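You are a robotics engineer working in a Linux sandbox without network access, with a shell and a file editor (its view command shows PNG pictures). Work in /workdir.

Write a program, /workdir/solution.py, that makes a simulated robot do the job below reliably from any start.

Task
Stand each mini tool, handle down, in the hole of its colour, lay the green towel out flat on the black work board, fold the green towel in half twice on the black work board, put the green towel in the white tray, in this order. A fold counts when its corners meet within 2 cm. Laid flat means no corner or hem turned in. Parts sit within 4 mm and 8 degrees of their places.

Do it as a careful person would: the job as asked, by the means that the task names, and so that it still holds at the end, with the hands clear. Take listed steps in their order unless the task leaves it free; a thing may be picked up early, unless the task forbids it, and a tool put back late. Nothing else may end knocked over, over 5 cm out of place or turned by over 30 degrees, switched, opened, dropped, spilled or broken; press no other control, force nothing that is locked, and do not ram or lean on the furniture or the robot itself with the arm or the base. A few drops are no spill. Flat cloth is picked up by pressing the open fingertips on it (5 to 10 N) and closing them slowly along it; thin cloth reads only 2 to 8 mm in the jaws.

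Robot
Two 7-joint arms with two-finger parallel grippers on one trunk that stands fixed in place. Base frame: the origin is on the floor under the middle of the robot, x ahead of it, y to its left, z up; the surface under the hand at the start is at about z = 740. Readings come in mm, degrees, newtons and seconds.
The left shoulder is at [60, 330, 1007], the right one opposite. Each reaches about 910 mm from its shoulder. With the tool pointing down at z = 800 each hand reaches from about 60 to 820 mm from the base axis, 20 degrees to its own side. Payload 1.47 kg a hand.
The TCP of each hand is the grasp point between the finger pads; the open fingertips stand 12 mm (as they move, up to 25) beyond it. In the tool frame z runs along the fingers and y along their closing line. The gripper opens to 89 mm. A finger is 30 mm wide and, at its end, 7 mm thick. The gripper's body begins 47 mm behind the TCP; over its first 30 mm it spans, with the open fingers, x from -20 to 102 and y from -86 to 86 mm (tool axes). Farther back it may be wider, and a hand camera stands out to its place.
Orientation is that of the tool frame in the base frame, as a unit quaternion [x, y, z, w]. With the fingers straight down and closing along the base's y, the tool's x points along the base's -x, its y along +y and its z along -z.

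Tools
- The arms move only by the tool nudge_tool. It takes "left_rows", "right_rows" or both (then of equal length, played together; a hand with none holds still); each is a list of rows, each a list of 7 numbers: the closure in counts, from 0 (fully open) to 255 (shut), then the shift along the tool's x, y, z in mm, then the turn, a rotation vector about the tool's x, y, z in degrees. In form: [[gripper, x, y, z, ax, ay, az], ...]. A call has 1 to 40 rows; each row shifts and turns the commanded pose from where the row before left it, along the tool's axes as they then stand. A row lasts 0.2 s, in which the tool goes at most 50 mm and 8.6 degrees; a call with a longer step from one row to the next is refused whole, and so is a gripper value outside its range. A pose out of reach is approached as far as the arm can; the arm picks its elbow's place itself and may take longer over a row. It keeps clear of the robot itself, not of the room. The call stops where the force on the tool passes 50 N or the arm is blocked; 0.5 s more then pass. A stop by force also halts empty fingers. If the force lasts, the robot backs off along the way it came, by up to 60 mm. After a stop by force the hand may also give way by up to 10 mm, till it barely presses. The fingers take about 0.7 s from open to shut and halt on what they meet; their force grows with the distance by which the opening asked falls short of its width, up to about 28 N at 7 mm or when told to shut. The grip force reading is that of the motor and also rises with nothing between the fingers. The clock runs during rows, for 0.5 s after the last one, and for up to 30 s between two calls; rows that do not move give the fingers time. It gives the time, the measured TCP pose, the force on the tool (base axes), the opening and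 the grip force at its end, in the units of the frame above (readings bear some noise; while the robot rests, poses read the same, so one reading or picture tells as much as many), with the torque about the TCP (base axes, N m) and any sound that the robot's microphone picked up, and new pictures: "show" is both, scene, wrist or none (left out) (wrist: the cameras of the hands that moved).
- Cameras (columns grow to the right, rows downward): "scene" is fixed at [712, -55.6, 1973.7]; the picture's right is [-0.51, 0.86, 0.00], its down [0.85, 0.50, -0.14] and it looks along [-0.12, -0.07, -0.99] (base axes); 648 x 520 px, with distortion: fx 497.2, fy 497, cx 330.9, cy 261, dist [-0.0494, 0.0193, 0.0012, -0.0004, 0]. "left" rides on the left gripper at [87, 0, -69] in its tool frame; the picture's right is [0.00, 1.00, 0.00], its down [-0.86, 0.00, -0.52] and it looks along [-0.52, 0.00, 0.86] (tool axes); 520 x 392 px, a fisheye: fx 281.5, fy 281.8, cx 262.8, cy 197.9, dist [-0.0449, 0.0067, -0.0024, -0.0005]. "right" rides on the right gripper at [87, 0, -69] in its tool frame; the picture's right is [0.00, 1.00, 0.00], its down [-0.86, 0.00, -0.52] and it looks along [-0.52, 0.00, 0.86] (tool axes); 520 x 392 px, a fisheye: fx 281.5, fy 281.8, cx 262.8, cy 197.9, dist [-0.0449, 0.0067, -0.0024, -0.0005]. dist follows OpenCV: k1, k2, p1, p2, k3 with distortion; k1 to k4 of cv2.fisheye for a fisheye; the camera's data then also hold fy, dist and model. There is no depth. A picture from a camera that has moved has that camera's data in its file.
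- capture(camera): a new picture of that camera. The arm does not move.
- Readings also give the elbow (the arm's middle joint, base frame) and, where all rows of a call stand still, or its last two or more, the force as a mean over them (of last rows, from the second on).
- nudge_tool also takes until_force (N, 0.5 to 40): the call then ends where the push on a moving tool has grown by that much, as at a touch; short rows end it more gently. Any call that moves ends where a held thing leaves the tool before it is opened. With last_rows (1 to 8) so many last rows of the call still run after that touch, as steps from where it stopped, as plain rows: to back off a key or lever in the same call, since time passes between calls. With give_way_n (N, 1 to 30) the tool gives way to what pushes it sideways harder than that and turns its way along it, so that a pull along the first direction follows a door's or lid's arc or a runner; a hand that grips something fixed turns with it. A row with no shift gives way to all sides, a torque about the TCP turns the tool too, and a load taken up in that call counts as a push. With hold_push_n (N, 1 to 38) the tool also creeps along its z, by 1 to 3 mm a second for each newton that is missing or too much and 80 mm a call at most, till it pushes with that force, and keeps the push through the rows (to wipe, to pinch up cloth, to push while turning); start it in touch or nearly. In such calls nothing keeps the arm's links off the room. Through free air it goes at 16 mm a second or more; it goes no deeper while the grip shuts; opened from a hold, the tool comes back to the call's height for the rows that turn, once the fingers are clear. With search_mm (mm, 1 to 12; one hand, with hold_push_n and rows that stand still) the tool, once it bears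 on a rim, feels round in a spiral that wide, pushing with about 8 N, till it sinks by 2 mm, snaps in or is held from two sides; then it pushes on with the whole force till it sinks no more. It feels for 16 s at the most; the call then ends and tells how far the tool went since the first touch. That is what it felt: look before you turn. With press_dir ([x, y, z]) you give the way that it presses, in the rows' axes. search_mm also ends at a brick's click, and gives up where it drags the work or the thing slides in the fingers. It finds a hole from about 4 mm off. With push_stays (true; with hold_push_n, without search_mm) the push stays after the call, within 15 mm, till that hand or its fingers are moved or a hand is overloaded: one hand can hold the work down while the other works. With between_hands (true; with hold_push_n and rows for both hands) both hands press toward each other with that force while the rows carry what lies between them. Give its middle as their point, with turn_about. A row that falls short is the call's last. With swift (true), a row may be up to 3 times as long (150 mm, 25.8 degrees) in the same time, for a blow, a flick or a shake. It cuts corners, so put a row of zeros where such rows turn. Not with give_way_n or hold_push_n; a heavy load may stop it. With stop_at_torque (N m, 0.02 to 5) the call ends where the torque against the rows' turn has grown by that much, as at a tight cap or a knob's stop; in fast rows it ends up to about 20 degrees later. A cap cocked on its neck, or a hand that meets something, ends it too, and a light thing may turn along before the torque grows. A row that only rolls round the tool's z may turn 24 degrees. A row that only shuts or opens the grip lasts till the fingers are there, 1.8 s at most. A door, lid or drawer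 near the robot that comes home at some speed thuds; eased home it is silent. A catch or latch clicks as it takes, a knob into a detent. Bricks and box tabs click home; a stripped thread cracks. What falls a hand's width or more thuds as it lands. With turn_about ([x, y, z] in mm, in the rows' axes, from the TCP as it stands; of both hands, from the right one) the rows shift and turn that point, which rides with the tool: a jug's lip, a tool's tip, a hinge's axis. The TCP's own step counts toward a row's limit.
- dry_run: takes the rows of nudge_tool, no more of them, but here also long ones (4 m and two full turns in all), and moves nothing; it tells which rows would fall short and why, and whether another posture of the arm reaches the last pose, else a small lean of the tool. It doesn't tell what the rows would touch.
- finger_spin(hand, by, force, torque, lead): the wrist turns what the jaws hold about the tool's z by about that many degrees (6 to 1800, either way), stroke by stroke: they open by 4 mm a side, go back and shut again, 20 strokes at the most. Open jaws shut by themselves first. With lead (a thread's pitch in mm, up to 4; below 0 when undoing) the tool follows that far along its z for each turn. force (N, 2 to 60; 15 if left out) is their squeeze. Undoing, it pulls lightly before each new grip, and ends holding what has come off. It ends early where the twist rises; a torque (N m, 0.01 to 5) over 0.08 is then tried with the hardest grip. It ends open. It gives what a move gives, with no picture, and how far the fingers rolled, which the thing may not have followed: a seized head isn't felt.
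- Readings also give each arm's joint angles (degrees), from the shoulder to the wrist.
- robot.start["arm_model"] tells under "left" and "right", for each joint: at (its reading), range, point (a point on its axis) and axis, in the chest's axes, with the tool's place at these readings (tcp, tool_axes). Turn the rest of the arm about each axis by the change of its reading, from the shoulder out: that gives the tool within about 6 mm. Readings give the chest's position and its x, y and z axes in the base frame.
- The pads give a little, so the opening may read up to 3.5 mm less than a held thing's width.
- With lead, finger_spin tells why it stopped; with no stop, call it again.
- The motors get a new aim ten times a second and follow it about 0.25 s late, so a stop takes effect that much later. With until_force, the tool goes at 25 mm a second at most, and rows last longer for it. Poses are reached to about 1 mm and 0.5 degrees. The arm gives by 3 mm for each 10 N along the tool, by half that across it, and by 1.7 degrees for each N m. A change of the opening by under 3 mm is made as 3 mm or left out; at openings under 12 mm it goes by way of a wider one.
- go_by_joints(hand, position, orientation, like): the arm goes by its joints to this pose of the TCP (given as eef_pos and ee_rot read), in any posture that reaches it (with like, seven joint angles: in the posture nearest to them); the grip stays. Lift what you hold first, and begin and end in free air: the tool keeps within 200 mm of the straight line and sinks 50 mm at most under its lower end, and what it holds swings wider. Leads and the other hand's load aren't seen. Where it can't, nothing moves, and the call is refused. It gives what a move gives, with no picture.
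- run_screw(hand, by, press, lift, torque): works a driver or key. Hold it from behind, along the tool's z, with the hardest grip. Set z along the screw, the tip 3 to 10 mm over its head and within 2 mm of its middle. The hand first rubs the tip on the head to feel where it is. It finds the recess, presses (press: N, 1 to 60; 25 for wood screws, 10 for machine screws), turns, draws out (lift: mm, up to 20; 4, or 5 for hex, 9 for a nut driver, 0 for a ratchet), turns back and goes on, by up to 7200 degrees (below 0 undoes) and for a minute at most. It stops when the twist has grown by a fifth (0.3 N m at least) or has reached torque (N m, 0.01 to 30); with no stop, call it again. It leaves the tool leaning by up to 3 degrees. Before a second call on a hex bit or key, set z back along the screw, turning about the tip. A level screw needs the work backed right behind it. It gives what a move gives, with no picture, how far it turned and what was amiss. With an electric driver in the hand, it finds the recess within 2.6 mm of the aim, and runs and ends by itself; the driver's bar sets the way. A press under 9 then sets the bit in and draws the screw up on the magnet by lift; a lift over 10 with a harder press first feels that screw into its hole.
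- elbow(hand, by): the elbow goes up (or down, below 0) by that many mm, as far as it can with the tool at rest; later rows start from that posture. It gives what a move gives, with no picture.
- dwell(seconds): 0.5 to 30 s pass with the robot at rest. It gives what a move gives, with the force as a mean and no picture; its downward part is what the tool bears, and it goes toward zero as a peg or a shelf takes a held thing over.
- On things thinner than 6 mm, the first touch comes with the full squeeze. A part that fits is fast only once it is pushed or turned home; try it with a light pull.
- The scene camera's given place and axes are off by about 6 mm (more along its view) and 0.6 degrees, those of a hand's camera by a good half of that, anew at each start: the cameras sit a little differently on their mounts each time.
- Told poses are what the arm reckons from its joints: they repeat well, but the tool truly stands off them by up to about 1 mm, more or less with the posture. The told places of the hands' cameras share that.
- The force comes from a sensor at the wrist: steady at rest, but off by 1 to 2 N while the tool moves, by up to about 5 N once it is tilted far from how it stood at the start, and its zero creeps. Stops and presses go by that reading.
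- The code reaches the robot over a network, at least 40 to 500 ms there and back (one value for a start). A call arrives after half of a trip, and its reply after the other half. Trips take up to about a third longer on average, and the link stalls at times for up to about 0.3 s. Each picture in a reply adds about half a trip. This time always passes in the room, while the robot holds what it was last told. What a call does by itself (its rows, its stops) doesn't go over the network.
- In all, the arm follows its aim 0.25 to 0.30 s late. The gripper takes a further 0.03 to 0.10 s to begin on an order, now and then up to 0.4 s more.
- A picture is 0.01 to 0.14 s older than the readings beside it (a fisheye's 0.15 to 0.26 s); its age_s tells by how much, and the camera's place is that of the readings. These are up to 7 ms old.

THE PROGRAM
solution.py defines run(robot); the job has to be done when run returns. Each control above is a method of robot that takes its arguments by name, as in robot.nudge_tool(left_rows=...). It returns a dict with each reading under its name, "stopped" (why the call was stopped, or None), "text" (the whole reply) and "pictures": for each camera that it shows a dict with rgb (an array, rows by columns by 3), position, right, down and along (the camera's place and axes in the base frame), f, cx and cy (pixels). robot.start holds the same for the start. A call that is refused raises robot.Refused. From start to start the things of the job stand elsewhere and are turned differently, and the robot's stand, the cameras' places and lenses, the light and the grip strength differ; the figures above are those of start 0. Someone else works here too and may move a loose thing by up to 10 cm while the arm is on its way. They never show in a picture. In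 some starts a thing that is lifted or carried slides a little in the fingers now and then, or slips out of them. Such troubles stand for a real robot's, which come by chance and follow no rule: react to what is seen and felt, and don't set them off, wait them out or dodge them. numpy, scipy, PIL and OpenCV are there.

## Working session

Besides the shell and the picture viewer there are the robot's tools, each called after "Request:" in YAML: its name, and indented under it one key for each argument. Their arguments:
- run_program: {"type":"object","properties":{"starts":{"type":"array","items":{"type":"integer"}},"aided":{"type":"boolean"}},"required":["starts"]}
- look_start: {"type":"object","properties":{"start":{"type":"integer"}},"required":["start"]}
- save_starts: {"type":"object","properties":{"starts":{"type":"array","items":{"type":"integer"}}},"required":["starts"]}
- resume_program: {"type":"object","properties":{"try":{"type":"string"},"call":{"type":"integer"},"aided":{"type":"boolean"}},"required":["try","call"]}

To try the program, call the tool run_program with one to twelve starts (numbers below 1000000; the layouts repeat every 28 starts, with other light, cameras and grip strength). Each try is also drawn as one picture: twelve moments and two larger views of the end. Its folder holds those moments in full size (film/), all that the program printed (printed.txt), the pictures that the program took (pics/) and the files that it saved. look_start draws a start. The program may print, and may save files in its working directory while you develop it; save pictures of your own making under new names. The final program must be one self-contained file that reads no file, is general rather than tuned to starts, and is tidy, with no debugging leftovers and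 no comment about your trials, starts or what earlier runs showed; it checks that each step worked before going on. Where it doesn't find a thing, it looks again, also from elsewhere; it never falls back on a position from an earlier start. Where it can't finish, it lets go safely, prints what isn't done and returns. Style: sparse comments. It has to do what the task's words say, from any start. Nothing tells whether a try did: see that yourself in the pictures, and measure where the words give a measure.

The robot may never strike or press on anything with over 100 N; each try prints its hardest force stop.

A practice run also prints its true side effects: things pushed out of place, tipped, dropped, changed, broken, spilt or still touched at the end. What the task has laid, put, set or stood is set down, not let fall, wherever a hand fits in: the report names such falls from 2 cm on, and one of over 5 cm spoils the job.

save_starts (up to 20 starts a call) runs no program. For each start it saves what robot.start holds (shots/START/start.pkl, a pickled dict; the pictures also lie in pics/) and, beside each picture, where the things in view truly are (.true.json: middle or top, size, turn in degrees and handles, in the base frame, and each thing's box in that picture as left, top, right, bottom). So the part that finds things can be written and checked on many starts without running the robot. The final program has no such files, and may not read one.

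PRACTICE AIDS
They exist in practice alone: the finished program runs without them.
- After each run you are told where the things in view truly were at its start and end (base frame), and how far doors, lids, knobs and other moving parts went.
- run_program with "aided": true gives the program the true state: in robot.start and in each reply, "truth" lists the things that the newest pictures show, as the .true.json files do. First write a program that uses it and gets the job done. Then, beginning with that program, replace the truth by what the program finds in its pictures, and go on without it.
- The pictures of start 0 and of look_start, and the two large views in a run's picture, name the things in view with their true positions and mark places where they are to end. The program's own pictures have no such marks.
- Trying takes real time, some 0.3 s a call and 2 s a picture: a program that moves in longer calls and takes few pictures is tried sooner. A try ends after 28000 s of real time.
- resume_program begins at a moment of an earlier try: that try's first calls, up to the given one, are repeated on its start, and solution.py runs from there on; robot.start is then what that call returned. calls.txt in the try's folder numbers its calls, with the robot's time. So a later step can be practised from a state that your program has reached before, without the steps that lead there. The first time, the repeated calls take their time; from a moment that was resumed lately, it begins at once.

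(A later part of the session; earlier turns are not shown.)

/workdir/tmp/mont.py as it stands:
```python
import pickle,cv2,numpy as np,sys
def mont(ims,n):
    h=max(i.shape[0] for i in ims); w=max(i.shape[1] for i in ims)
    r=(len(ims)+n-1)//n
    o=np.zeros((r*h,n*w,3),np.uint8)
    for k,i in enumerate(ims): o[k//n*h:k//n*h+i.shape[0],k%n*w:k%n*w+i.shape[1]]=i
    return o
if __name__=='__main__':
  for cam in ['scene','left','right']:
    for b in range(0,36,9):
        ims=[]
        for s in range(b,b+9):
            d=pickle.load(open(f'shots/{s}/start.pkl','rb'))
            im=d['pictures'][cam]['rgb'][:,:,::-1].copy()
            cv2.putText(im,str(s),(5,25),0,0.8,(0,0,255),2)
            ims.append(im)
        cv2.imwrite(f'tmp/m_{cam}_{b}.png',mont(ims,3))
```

View /workdir/tmp/s1.png

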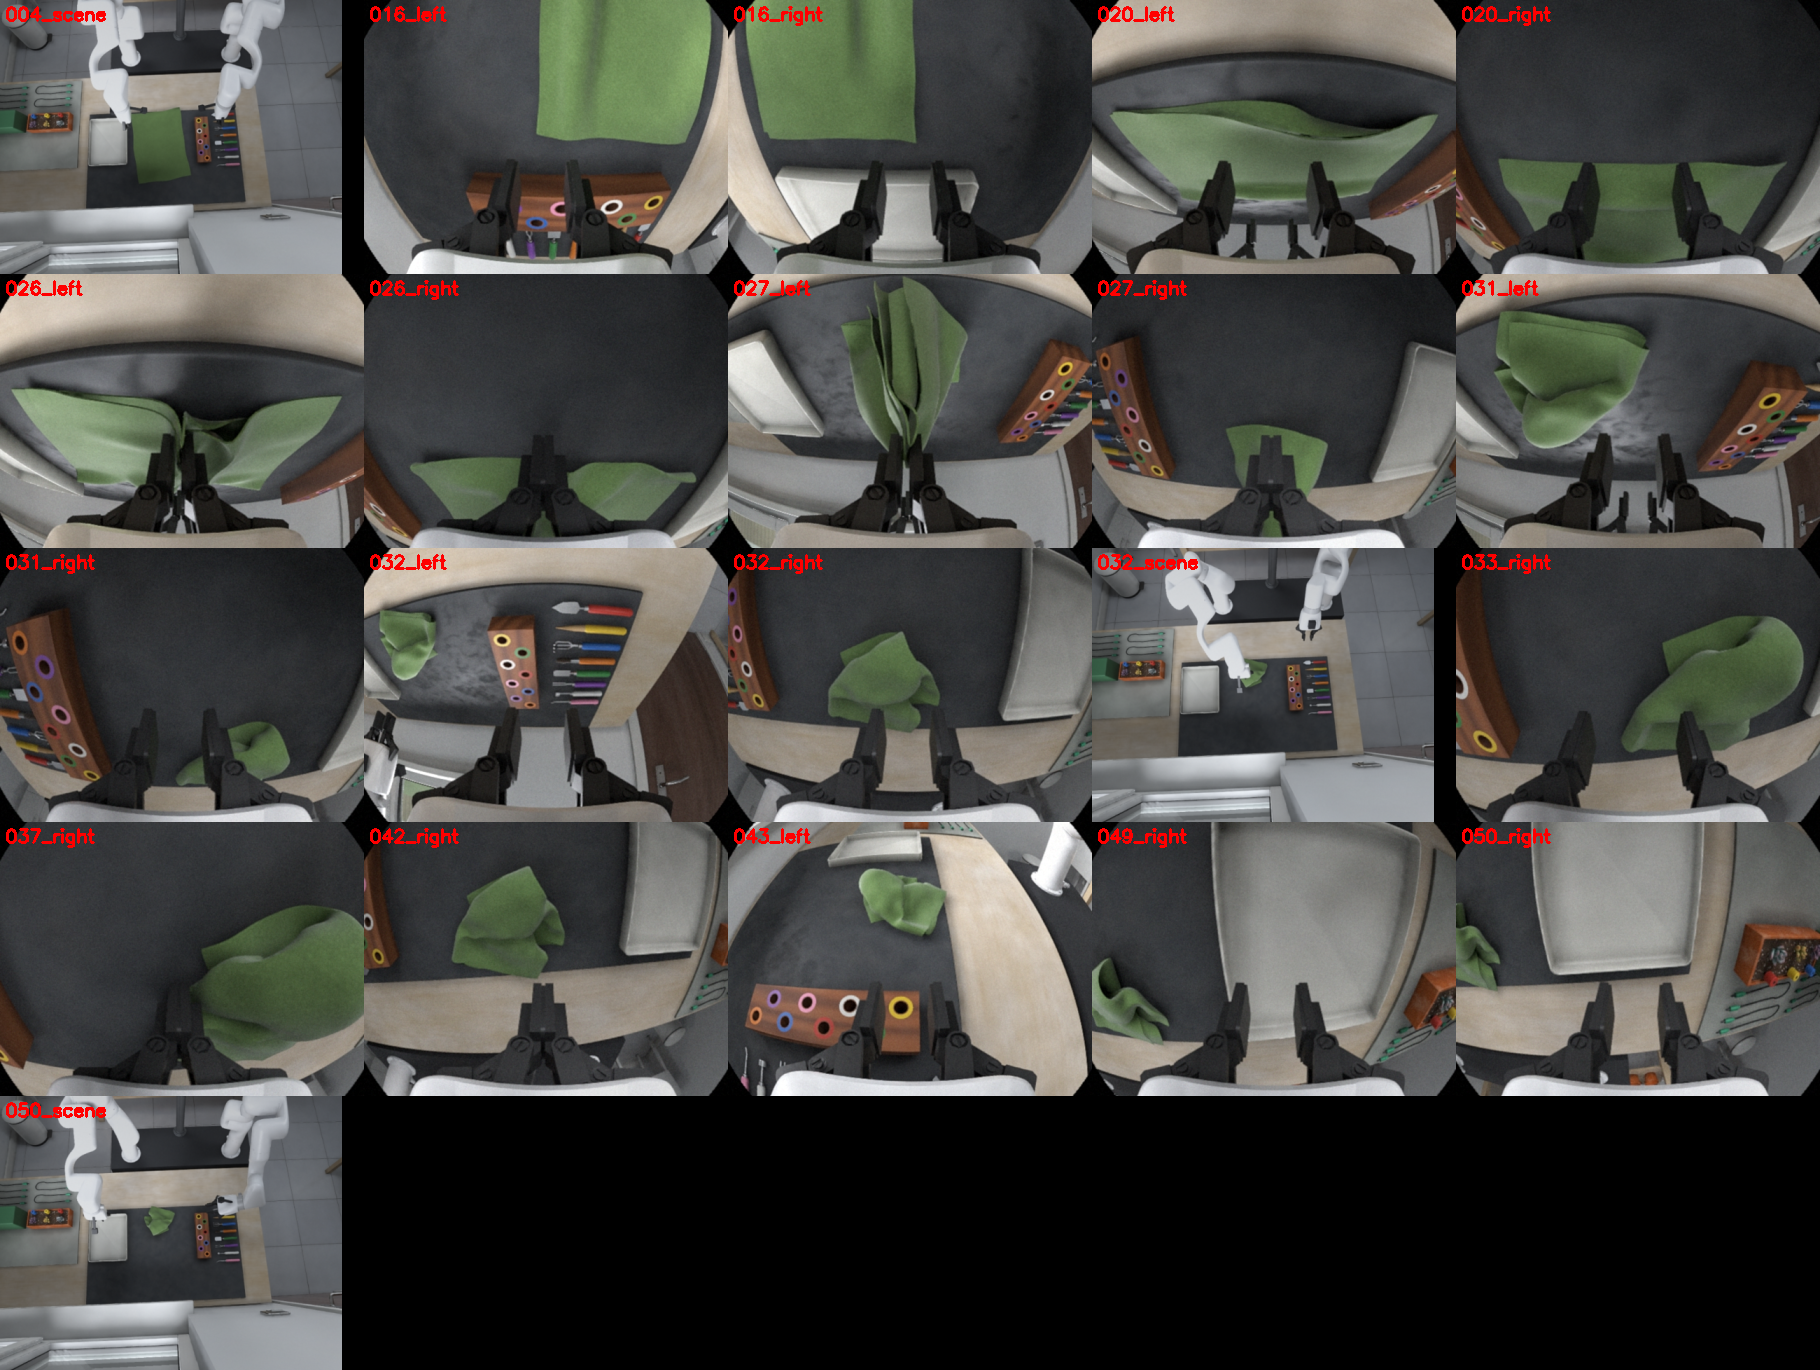

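View /workdir/tmp/s.png

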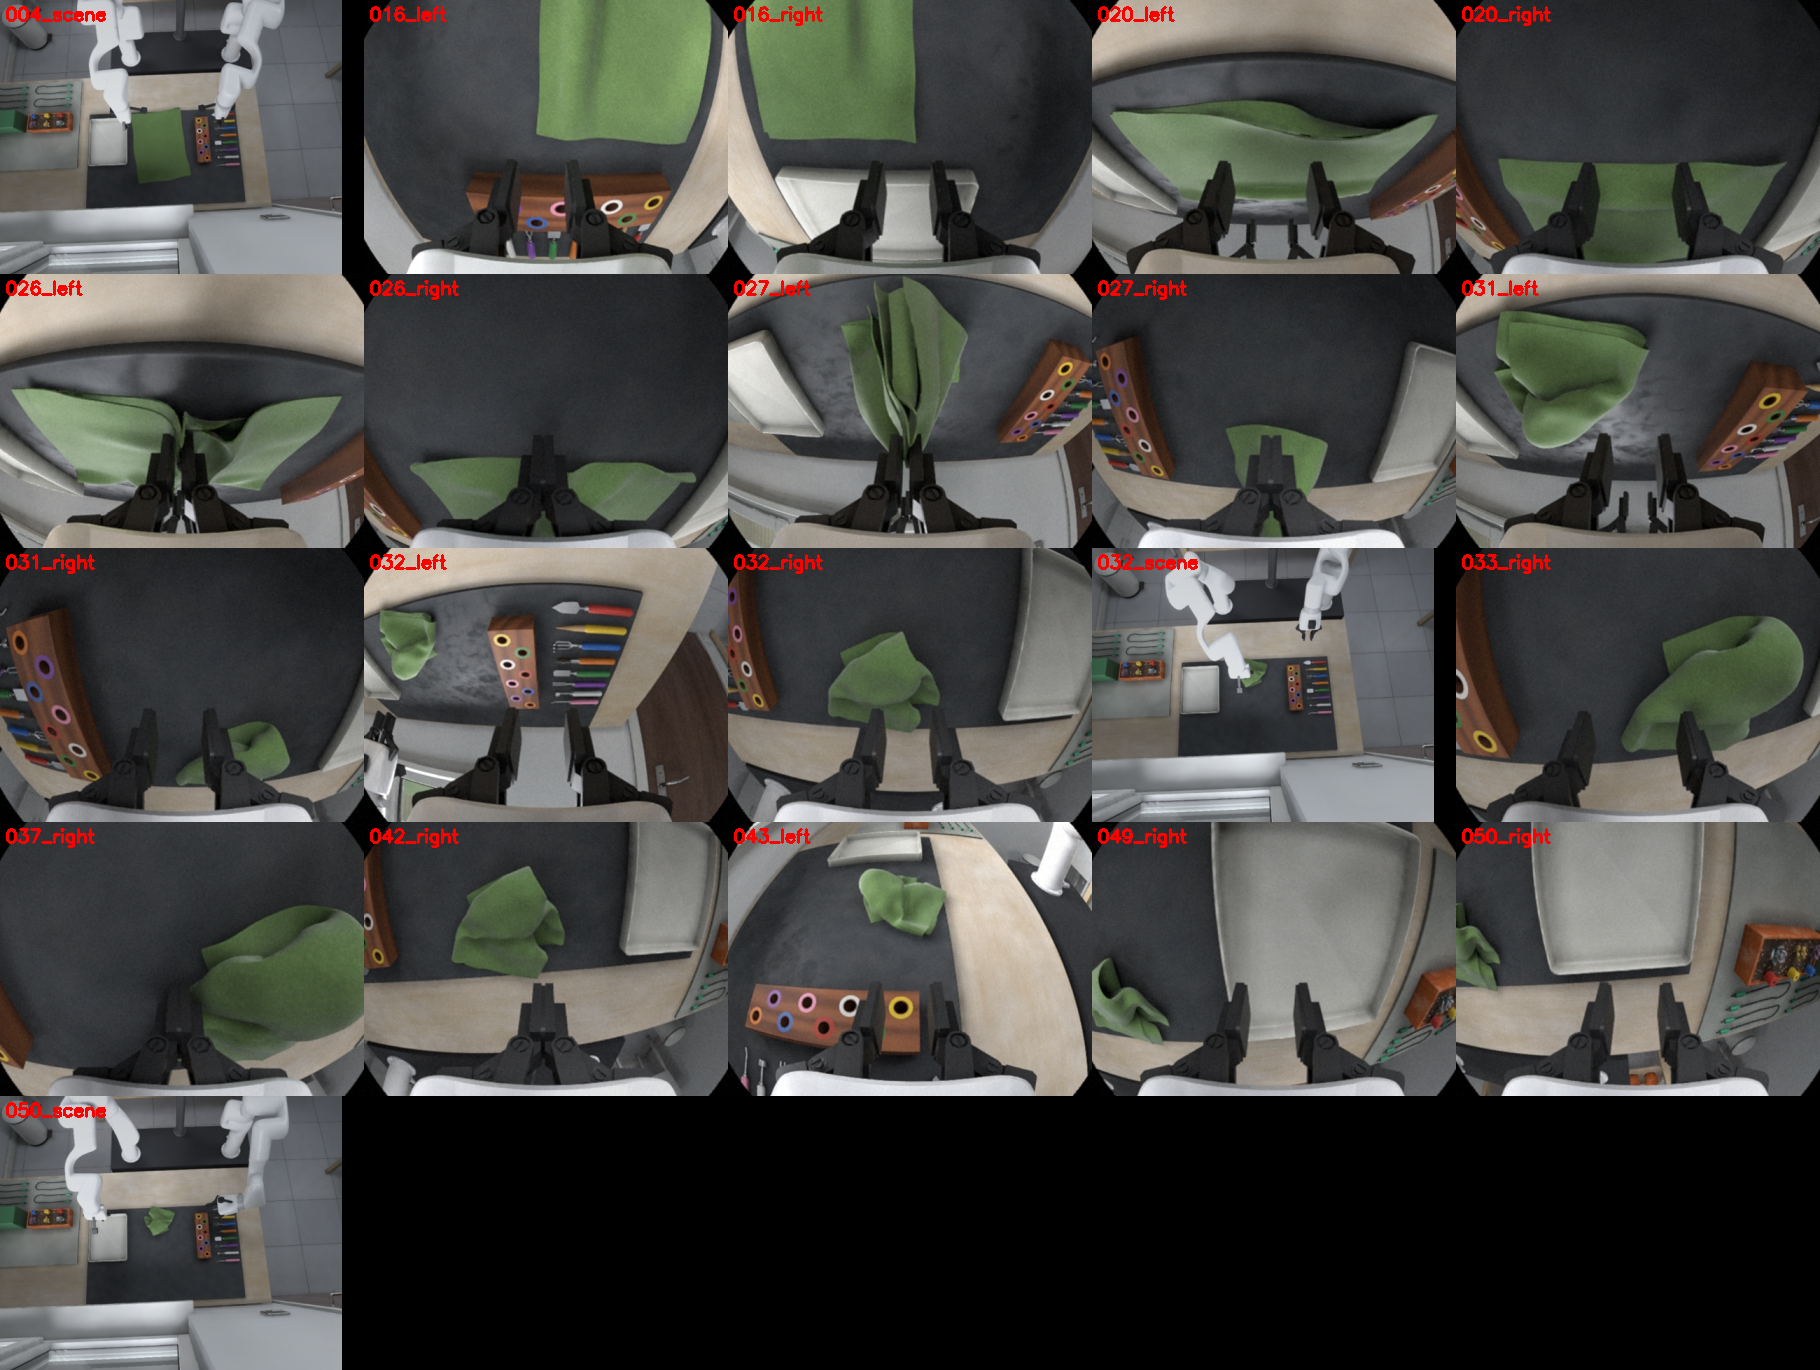

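```bash
cd /workdir; ls; ls dev runs; cat dev/base.py dev/kin.py dev/cl.py dev/e7.py; cat dev/mk.sh mk.sh 2>/dev/null
```

```text
__pycache__
dev
pics
runs
shots
solution.py
start0
tmp
dev:
base.py
cl.py
e1.py
e2.py
e3.py
e4.py
e5.py
e6.py
e7.py
kin.py
mk.sh
model.py
sheet.py
t1.py
t2.py
t3.py
v1.py

runs:
003_start1
004_start20
005_start20
006_start20
007_start20
008_start20
009_start13
009_start20
import math, time, pickle
import cv2
import numpy as np
from scipy.spatial.transform import Rotation as Rot
np.set_printoptions(precision=1, suppress=True, linewidth=160)
X, Y, Z = np.eye(3)
def unit(v):
    v=np.asarray(v,float); return v/(np.linalg.norm(v)+1e-12)
def turn(axis,deg): return Rot.from_rotvec(unit(axis)*math.radians(deg)).as_matrix()
DOWN=np.diag([-1.,1.,-1.])
def down(yaw=0): return turn(Z,yaw)@DOWN
def counts(w): return float(np.clip(255*(1-w/88.7),0,255))
class Cam:
    def __init__(s,p):
        s.rgb=p.get('rgb'); s.pos=np.array(p['position'],float)
        s.R=Rot.from_matrix(np.array([p['right'],p['down'],p['along']],float).T).as_matrix()
        s.K=np.array([[p['f'],0,p['cx']],[0,p.get('fy',p['f']),p['cy']],[0,0,1.]])
        s.d=np.array(p['dist'],float); s.fish=p.get('model')=='fisheye'
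    def project(s,P):
        P=np.asarray(P,float); q=(P.reshape(-1,3)-s.pos)@s.R
        if s.fish:
            r=np.hypot(q[:,0],q[:,1])+1e-9; t=np.arctan2(r,q[:,2]); k=s.d
            td=t*(1+k[0]*t**2+k[1]*t**4+k[2]*t**6+k[3]*t**8); u=q[:,:2]*(td/r)[:,None]
        else:
            x,y=q[:,0]/q[:,2],q[:,1]/q[:,2]; r=x*x+y*y; k=s.d; g=1+k[0]*r+k[1]*r*r+k[4]*r**3
            u=np.stack([x*g+2*k[2]*x*y+k[3]*(r+2*x*x),y*g+k[2]*(r+2*y*y)+2*k[3]*x*y],1)
        return (u*[s.K[0,0],s.K[1,1]]+s.K[:2,2]).reshape(P.shape[:-1]+(2,))
    def top(s,x0,x1,y0,y1,z,res=1.):
        xs=np.arange(x1,x0,-res); ys=np.arange(y1,y0,-res)
        P=np.stack(np.broadcast_arrays(xs[:,None],ys[None,:],z),-1)
        uv=s.project(P).astype(np.float32)
        return cv2.remap(s.rgb,uv[...,0],uv[...,1],cv2.INTER_CUBIC)
class Bot:
    def __init__(s,robot):
        s.r=robot; s.last=robot.start; s.g={h:counts(robot.start[h+'_gripper_width']) for h in('left','right')}; s.n=0; s.truth={}; s.pics={}
        s.take(robot.start)
    def take(s,r):
        if 'left_eef_pos' in r: s.last=r
        for t in r.get('truth') or []:
            if 'centre' in t: s.truth[t['name']]=t
        s.pics.update(r.get('pictures') or {})
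        return r
    def pose(s,h): return np.array(s.last[h+'_eef_pos'],float),Rot.from_quat(s.last[h+'_ee_rot']).as_matrix()
    def force(s,h): return np.array(s.last[h+'_contact_force'])
    def width(s,h): return s.last[h+'_gripper_width']
    def rows(s,h,poses,grips=None):
        p,R=s.pose(h); out=[]
        for i,(q,S) in enumerate(poses):
            g=s.g[h] if grips is None else grips[i]
            out.append([float(g),*map(float,R.T@(q-p)),*map(float,Rot.from_matrix(R.T@S).as_rotvec(degrees=True))]); p,R=q,S
        return out
    def path(s,goals,step=40,ang=8,n=None):
        # goals: {hand:[(p,R),...]} equal lengths
        cur={h:s.pose(h) for h in goals}; out={h:[] for h in goals}
        for i in range(len(next(iter(goals.values())))):
            m=1; T={}
            for h in goals:
                p,R=cur[h]; q,S=goals[h][i]; q=p if q is None else np.array(q,float); S=R if S is None else S
                w=Rot.from_matrix(R.T@S).as_rotvec(); T[h]=(p,R,q,S,w)
                m=max(m,math.ceil(np.linalg.norm(q-p)/step),math.ceil(math.degrees(np.linalg.norm(w))/ang))
            for h,(p,R,q,S,w) in T.items():
                out[h]+=[(p+(q-p)*k/m,R@Rot.from_rotvec(w*k/m).as_matrix()) for k in range(1,m+1)]; cur[h]=(q,S)
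        return out
    def go(s,goals,step=40,ang=8,show='none',grip=None,**kw):
        P=s.path(goals,step,ang); n=len(next(iter(P.values())))
        if grip: s.g.update(grip)
        for a in range(0,n,40):
            args={h+'_rows':s.rows(h,P[h][a:a+40]) for h in P}
            r=s.take(s.r.nudge_tool(**args,show=show if a+40>=n else 'none',**kw))
            if r['stopped']:
                print('  stopped:',r['stopped']); break
        return r
    def move(s,h,p=None,R=None,**kw): return s.go({h:[(p,R)]},**kw)
    def grip(s,gs,n=1,show='none',**kw):
        args={h+'_rows':[[s.g[h]+(g-s.g[h])*(k+1)/n,0,0,0,0,0,0] for k in range(n)] for h,g in gs.items()}
        s.g.update(gs)
        return s.take(s.r.nudge_tool(**args,show=show,**kw))
    def snap(s,cam,name=None):
        r=s.take(s.r.capture(camera=cam))
        if name: s.save(cam,name)
        return Cam(r['pictures'][cam])
    def save(s,cam,name):
        pickle.dump({'pic':s.pics[cam],'read':{k:v for k,v in s.last.items() if k not in('pictures','truth')},'truth':s.truth},open(name+'.pkl','wb'))
    def show(s,h,tag=''):
        L=s.last
        print(tag,h,'t',L['t'],'p',L[h+'_eef_pos'],'F',L[h+'_contact_force'],'w',L[h+'_gripper_width'],'gf',L[h+'_grasp_force'],'q',L[h+'_joint angles'])
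def rod(a,t):
    K=np.array([[0,-a[2],a[1]],[a[2],0,-a[0]],[-a[1],a[0],0]]); return np.eye(3)+math.sin(t)*K+(1-math.cos(t))*K@K
class Arm:
    def __init__(s,start,h):
        m=start['arm_model'][h]; c=np.array(start['chest position']); s.q0=np.array(m['at']); s.lim=np.array(m['range'])
        s.pt=np.array(m['point'])+c; s.ax=np.array([unit(a) for a in m['axis']]); s.tcp=np.array(m['tcp'])+c
        s.R=Rot.from_matrix(np.array(m['tool_axes']).T).as_matrix()
    def fk(s,q):
        R=np.eye(3); t=np.zeros(3); P=np.zeros((7,3)); A=np.zeros((7,3))
        for i in range(7):
            P[i]=R@s.pt[i]+t; A[i]=R@s.ax[i]
            S=rod(A[i],math.radians(q[i]-s.q0[i])); R=S@R; t=S@(t-P[i])+P[i]
        return R@s.tcp+t,R@s.R,P,A
    def ik(s,q,p,R,it=30,W=200.):
        q=np.array(q,float)
        for _ in range(it):
            p0,R0,P,A=s.fk(q); e=np.r_[p-p0,W*Rot.from_matrix(R@R0.T).as_rotvec()]
            if np.linalg.norm(e)<.2: break
            J=np.r_[np.cross(A,p0-P).T,W*A.T]
            for _ in range(3):
                d=np.degrees(J.T@np.linalg.solve(J@J.T+100*np.eye(6),e))
                bad=((q+d<s.lim[:,0])&(d<0))|((q+d>s.lim[:,1])&(d>0))
                if not bad.any(): break
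                J[:,bad]=0
            q=np.clip(q+d*min(1,10/(abs(d).max()+1e-9)),s.lim[:,0],s.lim[:,1])
        return q,np.linalg.norm(e)
    def track(s,q,goals,step=15):
        for p,R in goals:
            p0,R0=s.fk(q)[:2]; w=Rot.from_matrix(R0.T@R).as_rotvec(); p=np.array(p,float)
            n=max(1,int(np.linalg.norm(p-p0)/step),int(np.degrees(np.linalg.norm(w))/4)); worst=0
            for k in range(1,n+1):
                q,e=s.ik(q,p0+(p-p0)*k/n,R0@Rot.from_rotvec(w*k/n).as_matrix()); worst=max(worst,e)
        return q,worst
H=('left','right')
def reachlen(w): return float(np.interp(w,[0,12,19,26,37,54,72.5,88.8],[24.5,25.3,25.4,25.2,24.3,22.3,18.6,12.3]))
def corners(b,tag=''):
    t=b.truth['green towel']; c=np.array(t['own_corners']); print(tag,'t',b.last['t'],'corners',c.astype(int).tolist(),'open',t['lies_open'],'top',t['top_z'],'ctr',t['centre'], {k:v for k,v in t.items() if k not in('name','centre','corners','own_corners','top_z','lies_open','box')}); return c
def posture(b,h,p,R,seed=None):
    A=Arm(MODEL,h); best=None
    for q7 in (-120,0,120):
        q,e=A.track(np.array([0,10,0,90,0,80,q7],float),[(p,R)])
        c=e*100+abs(q[6])+abs(q[2])+abs(q[4])
        if best is None or c<best[0]: best=(c,q)
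    r=b.take(b.r.go_by_joints(hand=h,position=list(map(float,p)),orientation=Rot.from_matrix(R).as_quat().tolist(),like=best[1].tolist())); b.show(h,'posture')
def pinch(b,pts,w=50,push=7,n=10,show='none'):
    # pts {h:(xyz on cloth,R)}
    b.go({h:[(np.array(p)-R[:,2]*(reachlen(w)+30),R)] for h,(p,R) in pts.items()},grip={h:counts(w) for h in pts})
    b.go({h:[(np.array(p)-R[:,2]*(reachlen(w)+4),R)] for h,(p,R) in pts.items()})
    b.grip({h:counts(w) for h in pts},n=8,hold_push_n=push)
    for h in pts: b.show(h,'pressed')
    r=b.grip({h:255 for h in pts},n=n,hold_push_n=push,show=show)
    for h in pts: b.show(h,'pinched')
def armof(b,h):
    if 'arm_model' in b.r.start: return Arm(b.r.start,h)
    raise SystemExit('no model')
def solve(A,p,R,seed):
    return A.track(np.array(seed,float),[(p,R)])
def joints(b,h,p,R,q):
    b.take(b.r.go_by_joints(hand=h,position=list(map(float,p)),orientation=Rot.from_matrix(R).as_quat().tolist(),like=list(map(float,q)))); b.show(h,'joints')
def squeeze(b,hs,to,n,**kw):
    args={h+'_rows':[[b.g[h]+(to-b.g[h])*min(1,(k+1)/n),0.02*(-1)**k,0,0,0,0,0] for k in range(n+3)] for h in hs}
    for h in hs: b.g[h]=to
    return b.take(b.r.nudge_tool(**args,**kw))
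def pinch2(b,pts,w=50,push=7,n=12,show='none'):
    def low(R,w): return reachlen(w)*(-R[2,2])+15*abs(R[2,0])
    def tcp(p,R): 
        s=np.sign(R[2,0]) if abs(R[2,0])>.05 else 0
        return np.array(p)-R[:,2]*reachlen(w)+R[:,0]*15*s
    b.go({h:[(tcp(p,R)+Z*30,R),(tcp(p,R)+Z*3,R)] for h,(p,R) in pts.items()},grip={h:counts(w) for h in pts})
    b.grip({h:counts(w) for h in pts},n=5,hold_push_n=push)
    for h in pts: b.show(h,'pressed')
    squeeze(b,list(pts),255,n,hold_push_n=push,show=show)
    for h in pts: b.show(h,'pinched')
def rise(b,hs,dz,n=2,**kw):
    args={h+'_rows':[[b.g[h],*map(float,b.pose(h)[1].T@Z*dz/n),0,0,0]]*n for h in hs}
    return b.take(b.r.nudge_tool(**args,**kw))
def tipat(p,R,w=10):
    s=np.sign(R[2,0]) if abs(R[2,0])>.05 else 0
    return np.array(p)-R[:,2]*reachlen(w)+R[:,0]*15*s
def laydown(b,hs,P,R,d,L,z0=0):
    # P: tip place over the spot where the hem comes down; d: direction; L hanging length
    def at(h,z,s): return (tipat(P[h],R[h])+Z*z+d*s,R[h])
    b.go({h:[at(h,L+15,-15),at(h,L-25,15),at(h,50,L-50),at(h,20,L-5),at(h,12,L+15),at(h,5,L+18)] for h in hs},step=16); corners(b,'laid')
    squeeze(b,hs,counts(30),2,show='none')
    b.go({h:[at(h,20,L+28),at(h,90,L+30)] for h in hs},step=20,show='wrist'); corners(b,'freed')
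def run(robot):
    b=Bot(robot); t0=time.time(); variant=robot.start['left_eef_pos'][2]>1060
    posture(b,'left',[560,150,1000],down(90)); posture(b,'right',[560,-300,1000],down(-90))
    b.snap('scene'); c=corners(b)
    u=unit((c[3]+c[2]-c[0]-c[1])*[1,1,0]); v=np.cross(Z,u); yaw=math.degrees(math.atan2(u[1],u[0]))
    m=c.mean(0); m[2]=751
    R={'left':down(yaw+90),'right':down(yaw-90)}; P={'left':m+v*125-u*5,'right':m-v*131-u*2}
    pinch2(b,{h:(P[h],R[h]) for h in H},w=50,push=7,n=10); rise(b,H,15)
    b.go({h:[(tipat(P[h],R[h])+Z*205,R[h])] for h in H},step=20); corners(b,'hang')
    R={'left':down(90),'right':down(-90)}; P={'left':np.array([462,-25,751.]),'right':np.array([462,-281,751.])}
    laydown(b,H,P,R,X,186); print('real',time.time()-t0)
    c=corners(b); u=X; v=Y
    m=c.mean(0); m[2]=752; e=(c[2]+c[3])/2; m[0]=e[0]-8
    R={'left':turn(v,-25)@down(0),'right':down(180)}; P={'left':m+u*6,'right':m+u*(211+8-10)}
    A=Arm(MODEL,'right'); q,e=A.track(np.array([-30,45,45,90,-40,70,30.]),[([660,-200,900],R['right'])])
    b.move('left',[460,-30,900],R['left']); joints(b,'right',[660,-200,900],R['right'],q)
    b.go({h:[(tipat(P[h],R[h])+Z*30,R[h])] for h in H},grip={h:counts(50) for h in H},show='wrist')
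    pinch2(b,{h:(P[h],R[h]) for h in H},w=50,push=7,n=10); corners(b)
    rise(b,H,15,show='wrist'); corners(b)
    for h in H: b.show(h)
    b.go({h:[(tipat(P[h],R[h])+Z*150,R[h])] for h in H},step=20,show='wrist'); corners(b,'hang')
    for h in H: P[h][1]=-225
    laydown(b,H,P,R,Y,125); print('real',time.time()-t0)
    b.go({'left':[([420,150,1000],None)],'right':[([600,-200,930],None)]},show='both'); c=corners(b)
    h='right'; m=c.mean(0); m[2]=749
    if variant: d=X; edge=m+X*207+Y*72; R=turn(Y,-8)@down(-90); L=186
    else: d=Y; edge=m+X*108+Y*146; R=turn(X,8)@down(180); L=125
    # sweeper (on the d side) lowest
    if (R@Y)@d*(R@Y)[2]>0: R=(turn(Y,8)@down(-90)) if variant else (turn(X,-8)@down(180))
    w=56; cy=R@Y*np.sign((R@Y)@d); p=edge+d*8-cy*w/2-R[:,2]*reachlen(w)
    b.go({h:[(p+Z*50,R)]},grip={h:counts(w)},show='wrist'); b.go({h:[(p+Z*5,R)]})
    b.grip({h:counts(w)},n=5,hold_push_n=7); b.show(h,'pressed')
    n=10; sh=R.T@(-d*(w-8)/2/n)
    b.take(robot.nudge_tool(right_rows=[[b.g[h]+(255-b.g[h])*(k+1)/n,*map(float,sh),0,0,0] for k in range(n)]+[[255,.02,0,0,0,0,0]]*3,hold_push_n=7,show='wrist')); b.g[h]=255; b.show(h,'pinched'); corners(b)
    rise(b,[h],15); b.show(h); p=b.pose(h)[0]
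    b.move('left',[520,130,900],turn(X,-65)@down(90))
    b.go({h:[(p-d*L*.4+Z*L*.6,R),(p-d*L*.8+Z*(L+50),R)]},step=20,show='wrist'); corners(b,'hang'); b.snap('left')
    T=np.array([500,-460,755.]) if variant else np.array([625,-545,755.])
    b.go({h:[(T+Z*(L+75),R)]},step=25); corners(b)
    laydown(b,[h],{h:T},{h:R},d,L)
    b.go({h:[([560,-460,950],None)]},show='both'); corners(b)
    print('real',time.time()-t0)
#!/bin/bash
cd /workdir/dev; cat "$@" > /workdir/solution.py; python3 -m py_compile /workdir/solution.py && echo built
```

```bash
cd /workdir; python3 dev/sheet.py 009_start20 1-99 5 0.7; ls runs/009_start20/pics | head -80; cat dev/sheet.py
```

```text
000_left.json
000_left.png
000_right.json
000_right.png
000_scene.json
000_scene.png
004_scene.json
004_scene.png
014_left.json
014_left.png
014_right.json
014_right.png
018_left.json
018_left.png
018_right.json
018_right.png
024_left.json
024_left.png
024_right.json
024_right.png
025_left.json
025_left.png
025_right.json
025_right.png
029_left.json
029_left.png
029_right.json
029_right.png
030_left.json
030_left.png
030_right.json
030_right.png
030_scene.json
030_scene.png
031_right.json
031_right.png
035_right.json
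035_right.png
039_right.json
039_right.png
040_left.json
040_left.png
046_right.json
046_right.png
047_right.json
047_right.png
047_scene.json
047_scene.png
import sys,glob,cv2,os
sys.path.insert(0,'/workdir/tmp')
from mont import mont
run=glob.glob('/workdir/runs/'+sys.argv[1]+'*')[0]
pats=sys.argv[2].split(',') if len(sys.argv)>2 else ['*']
fs=[]
for p in pats:
    if '-' in p:
        a,b=p.split('-'); fs+=[f for f in sorted(glob.glob(run+'/pics/*.png')) if int(a)<=int(os.path.basename(f).split('_')[0])<=int(b)]
    else: fs+=sorted(glob.glob(run+'/pics/'+p+'*.png'))
ims=[]
sc=float(sys.argv[4]) if len(sys.argv)>4 else 1
for f in fs:
    im=cv2.imread(f)
    if 'scene' in f: im=cv2.resize(im,(489,392),interpolation=cv2.INTER_AREA)
    im=cv2.resize(im,None,fx=sc,fy=sc,interpolation=cv2.INTER_AREA if sc<1 else cv2.INTER_CUBIC)
    cv2.putText(im,os.path.basename(f)[:-4],(5,20),0,.6,(0,0,255),2); ims.append(im)
cv2.imwrite('/workdir/tmp/s.png',mont(ims,int(sys.argv[3]) if len(sys.argv)>3 else 3))
```

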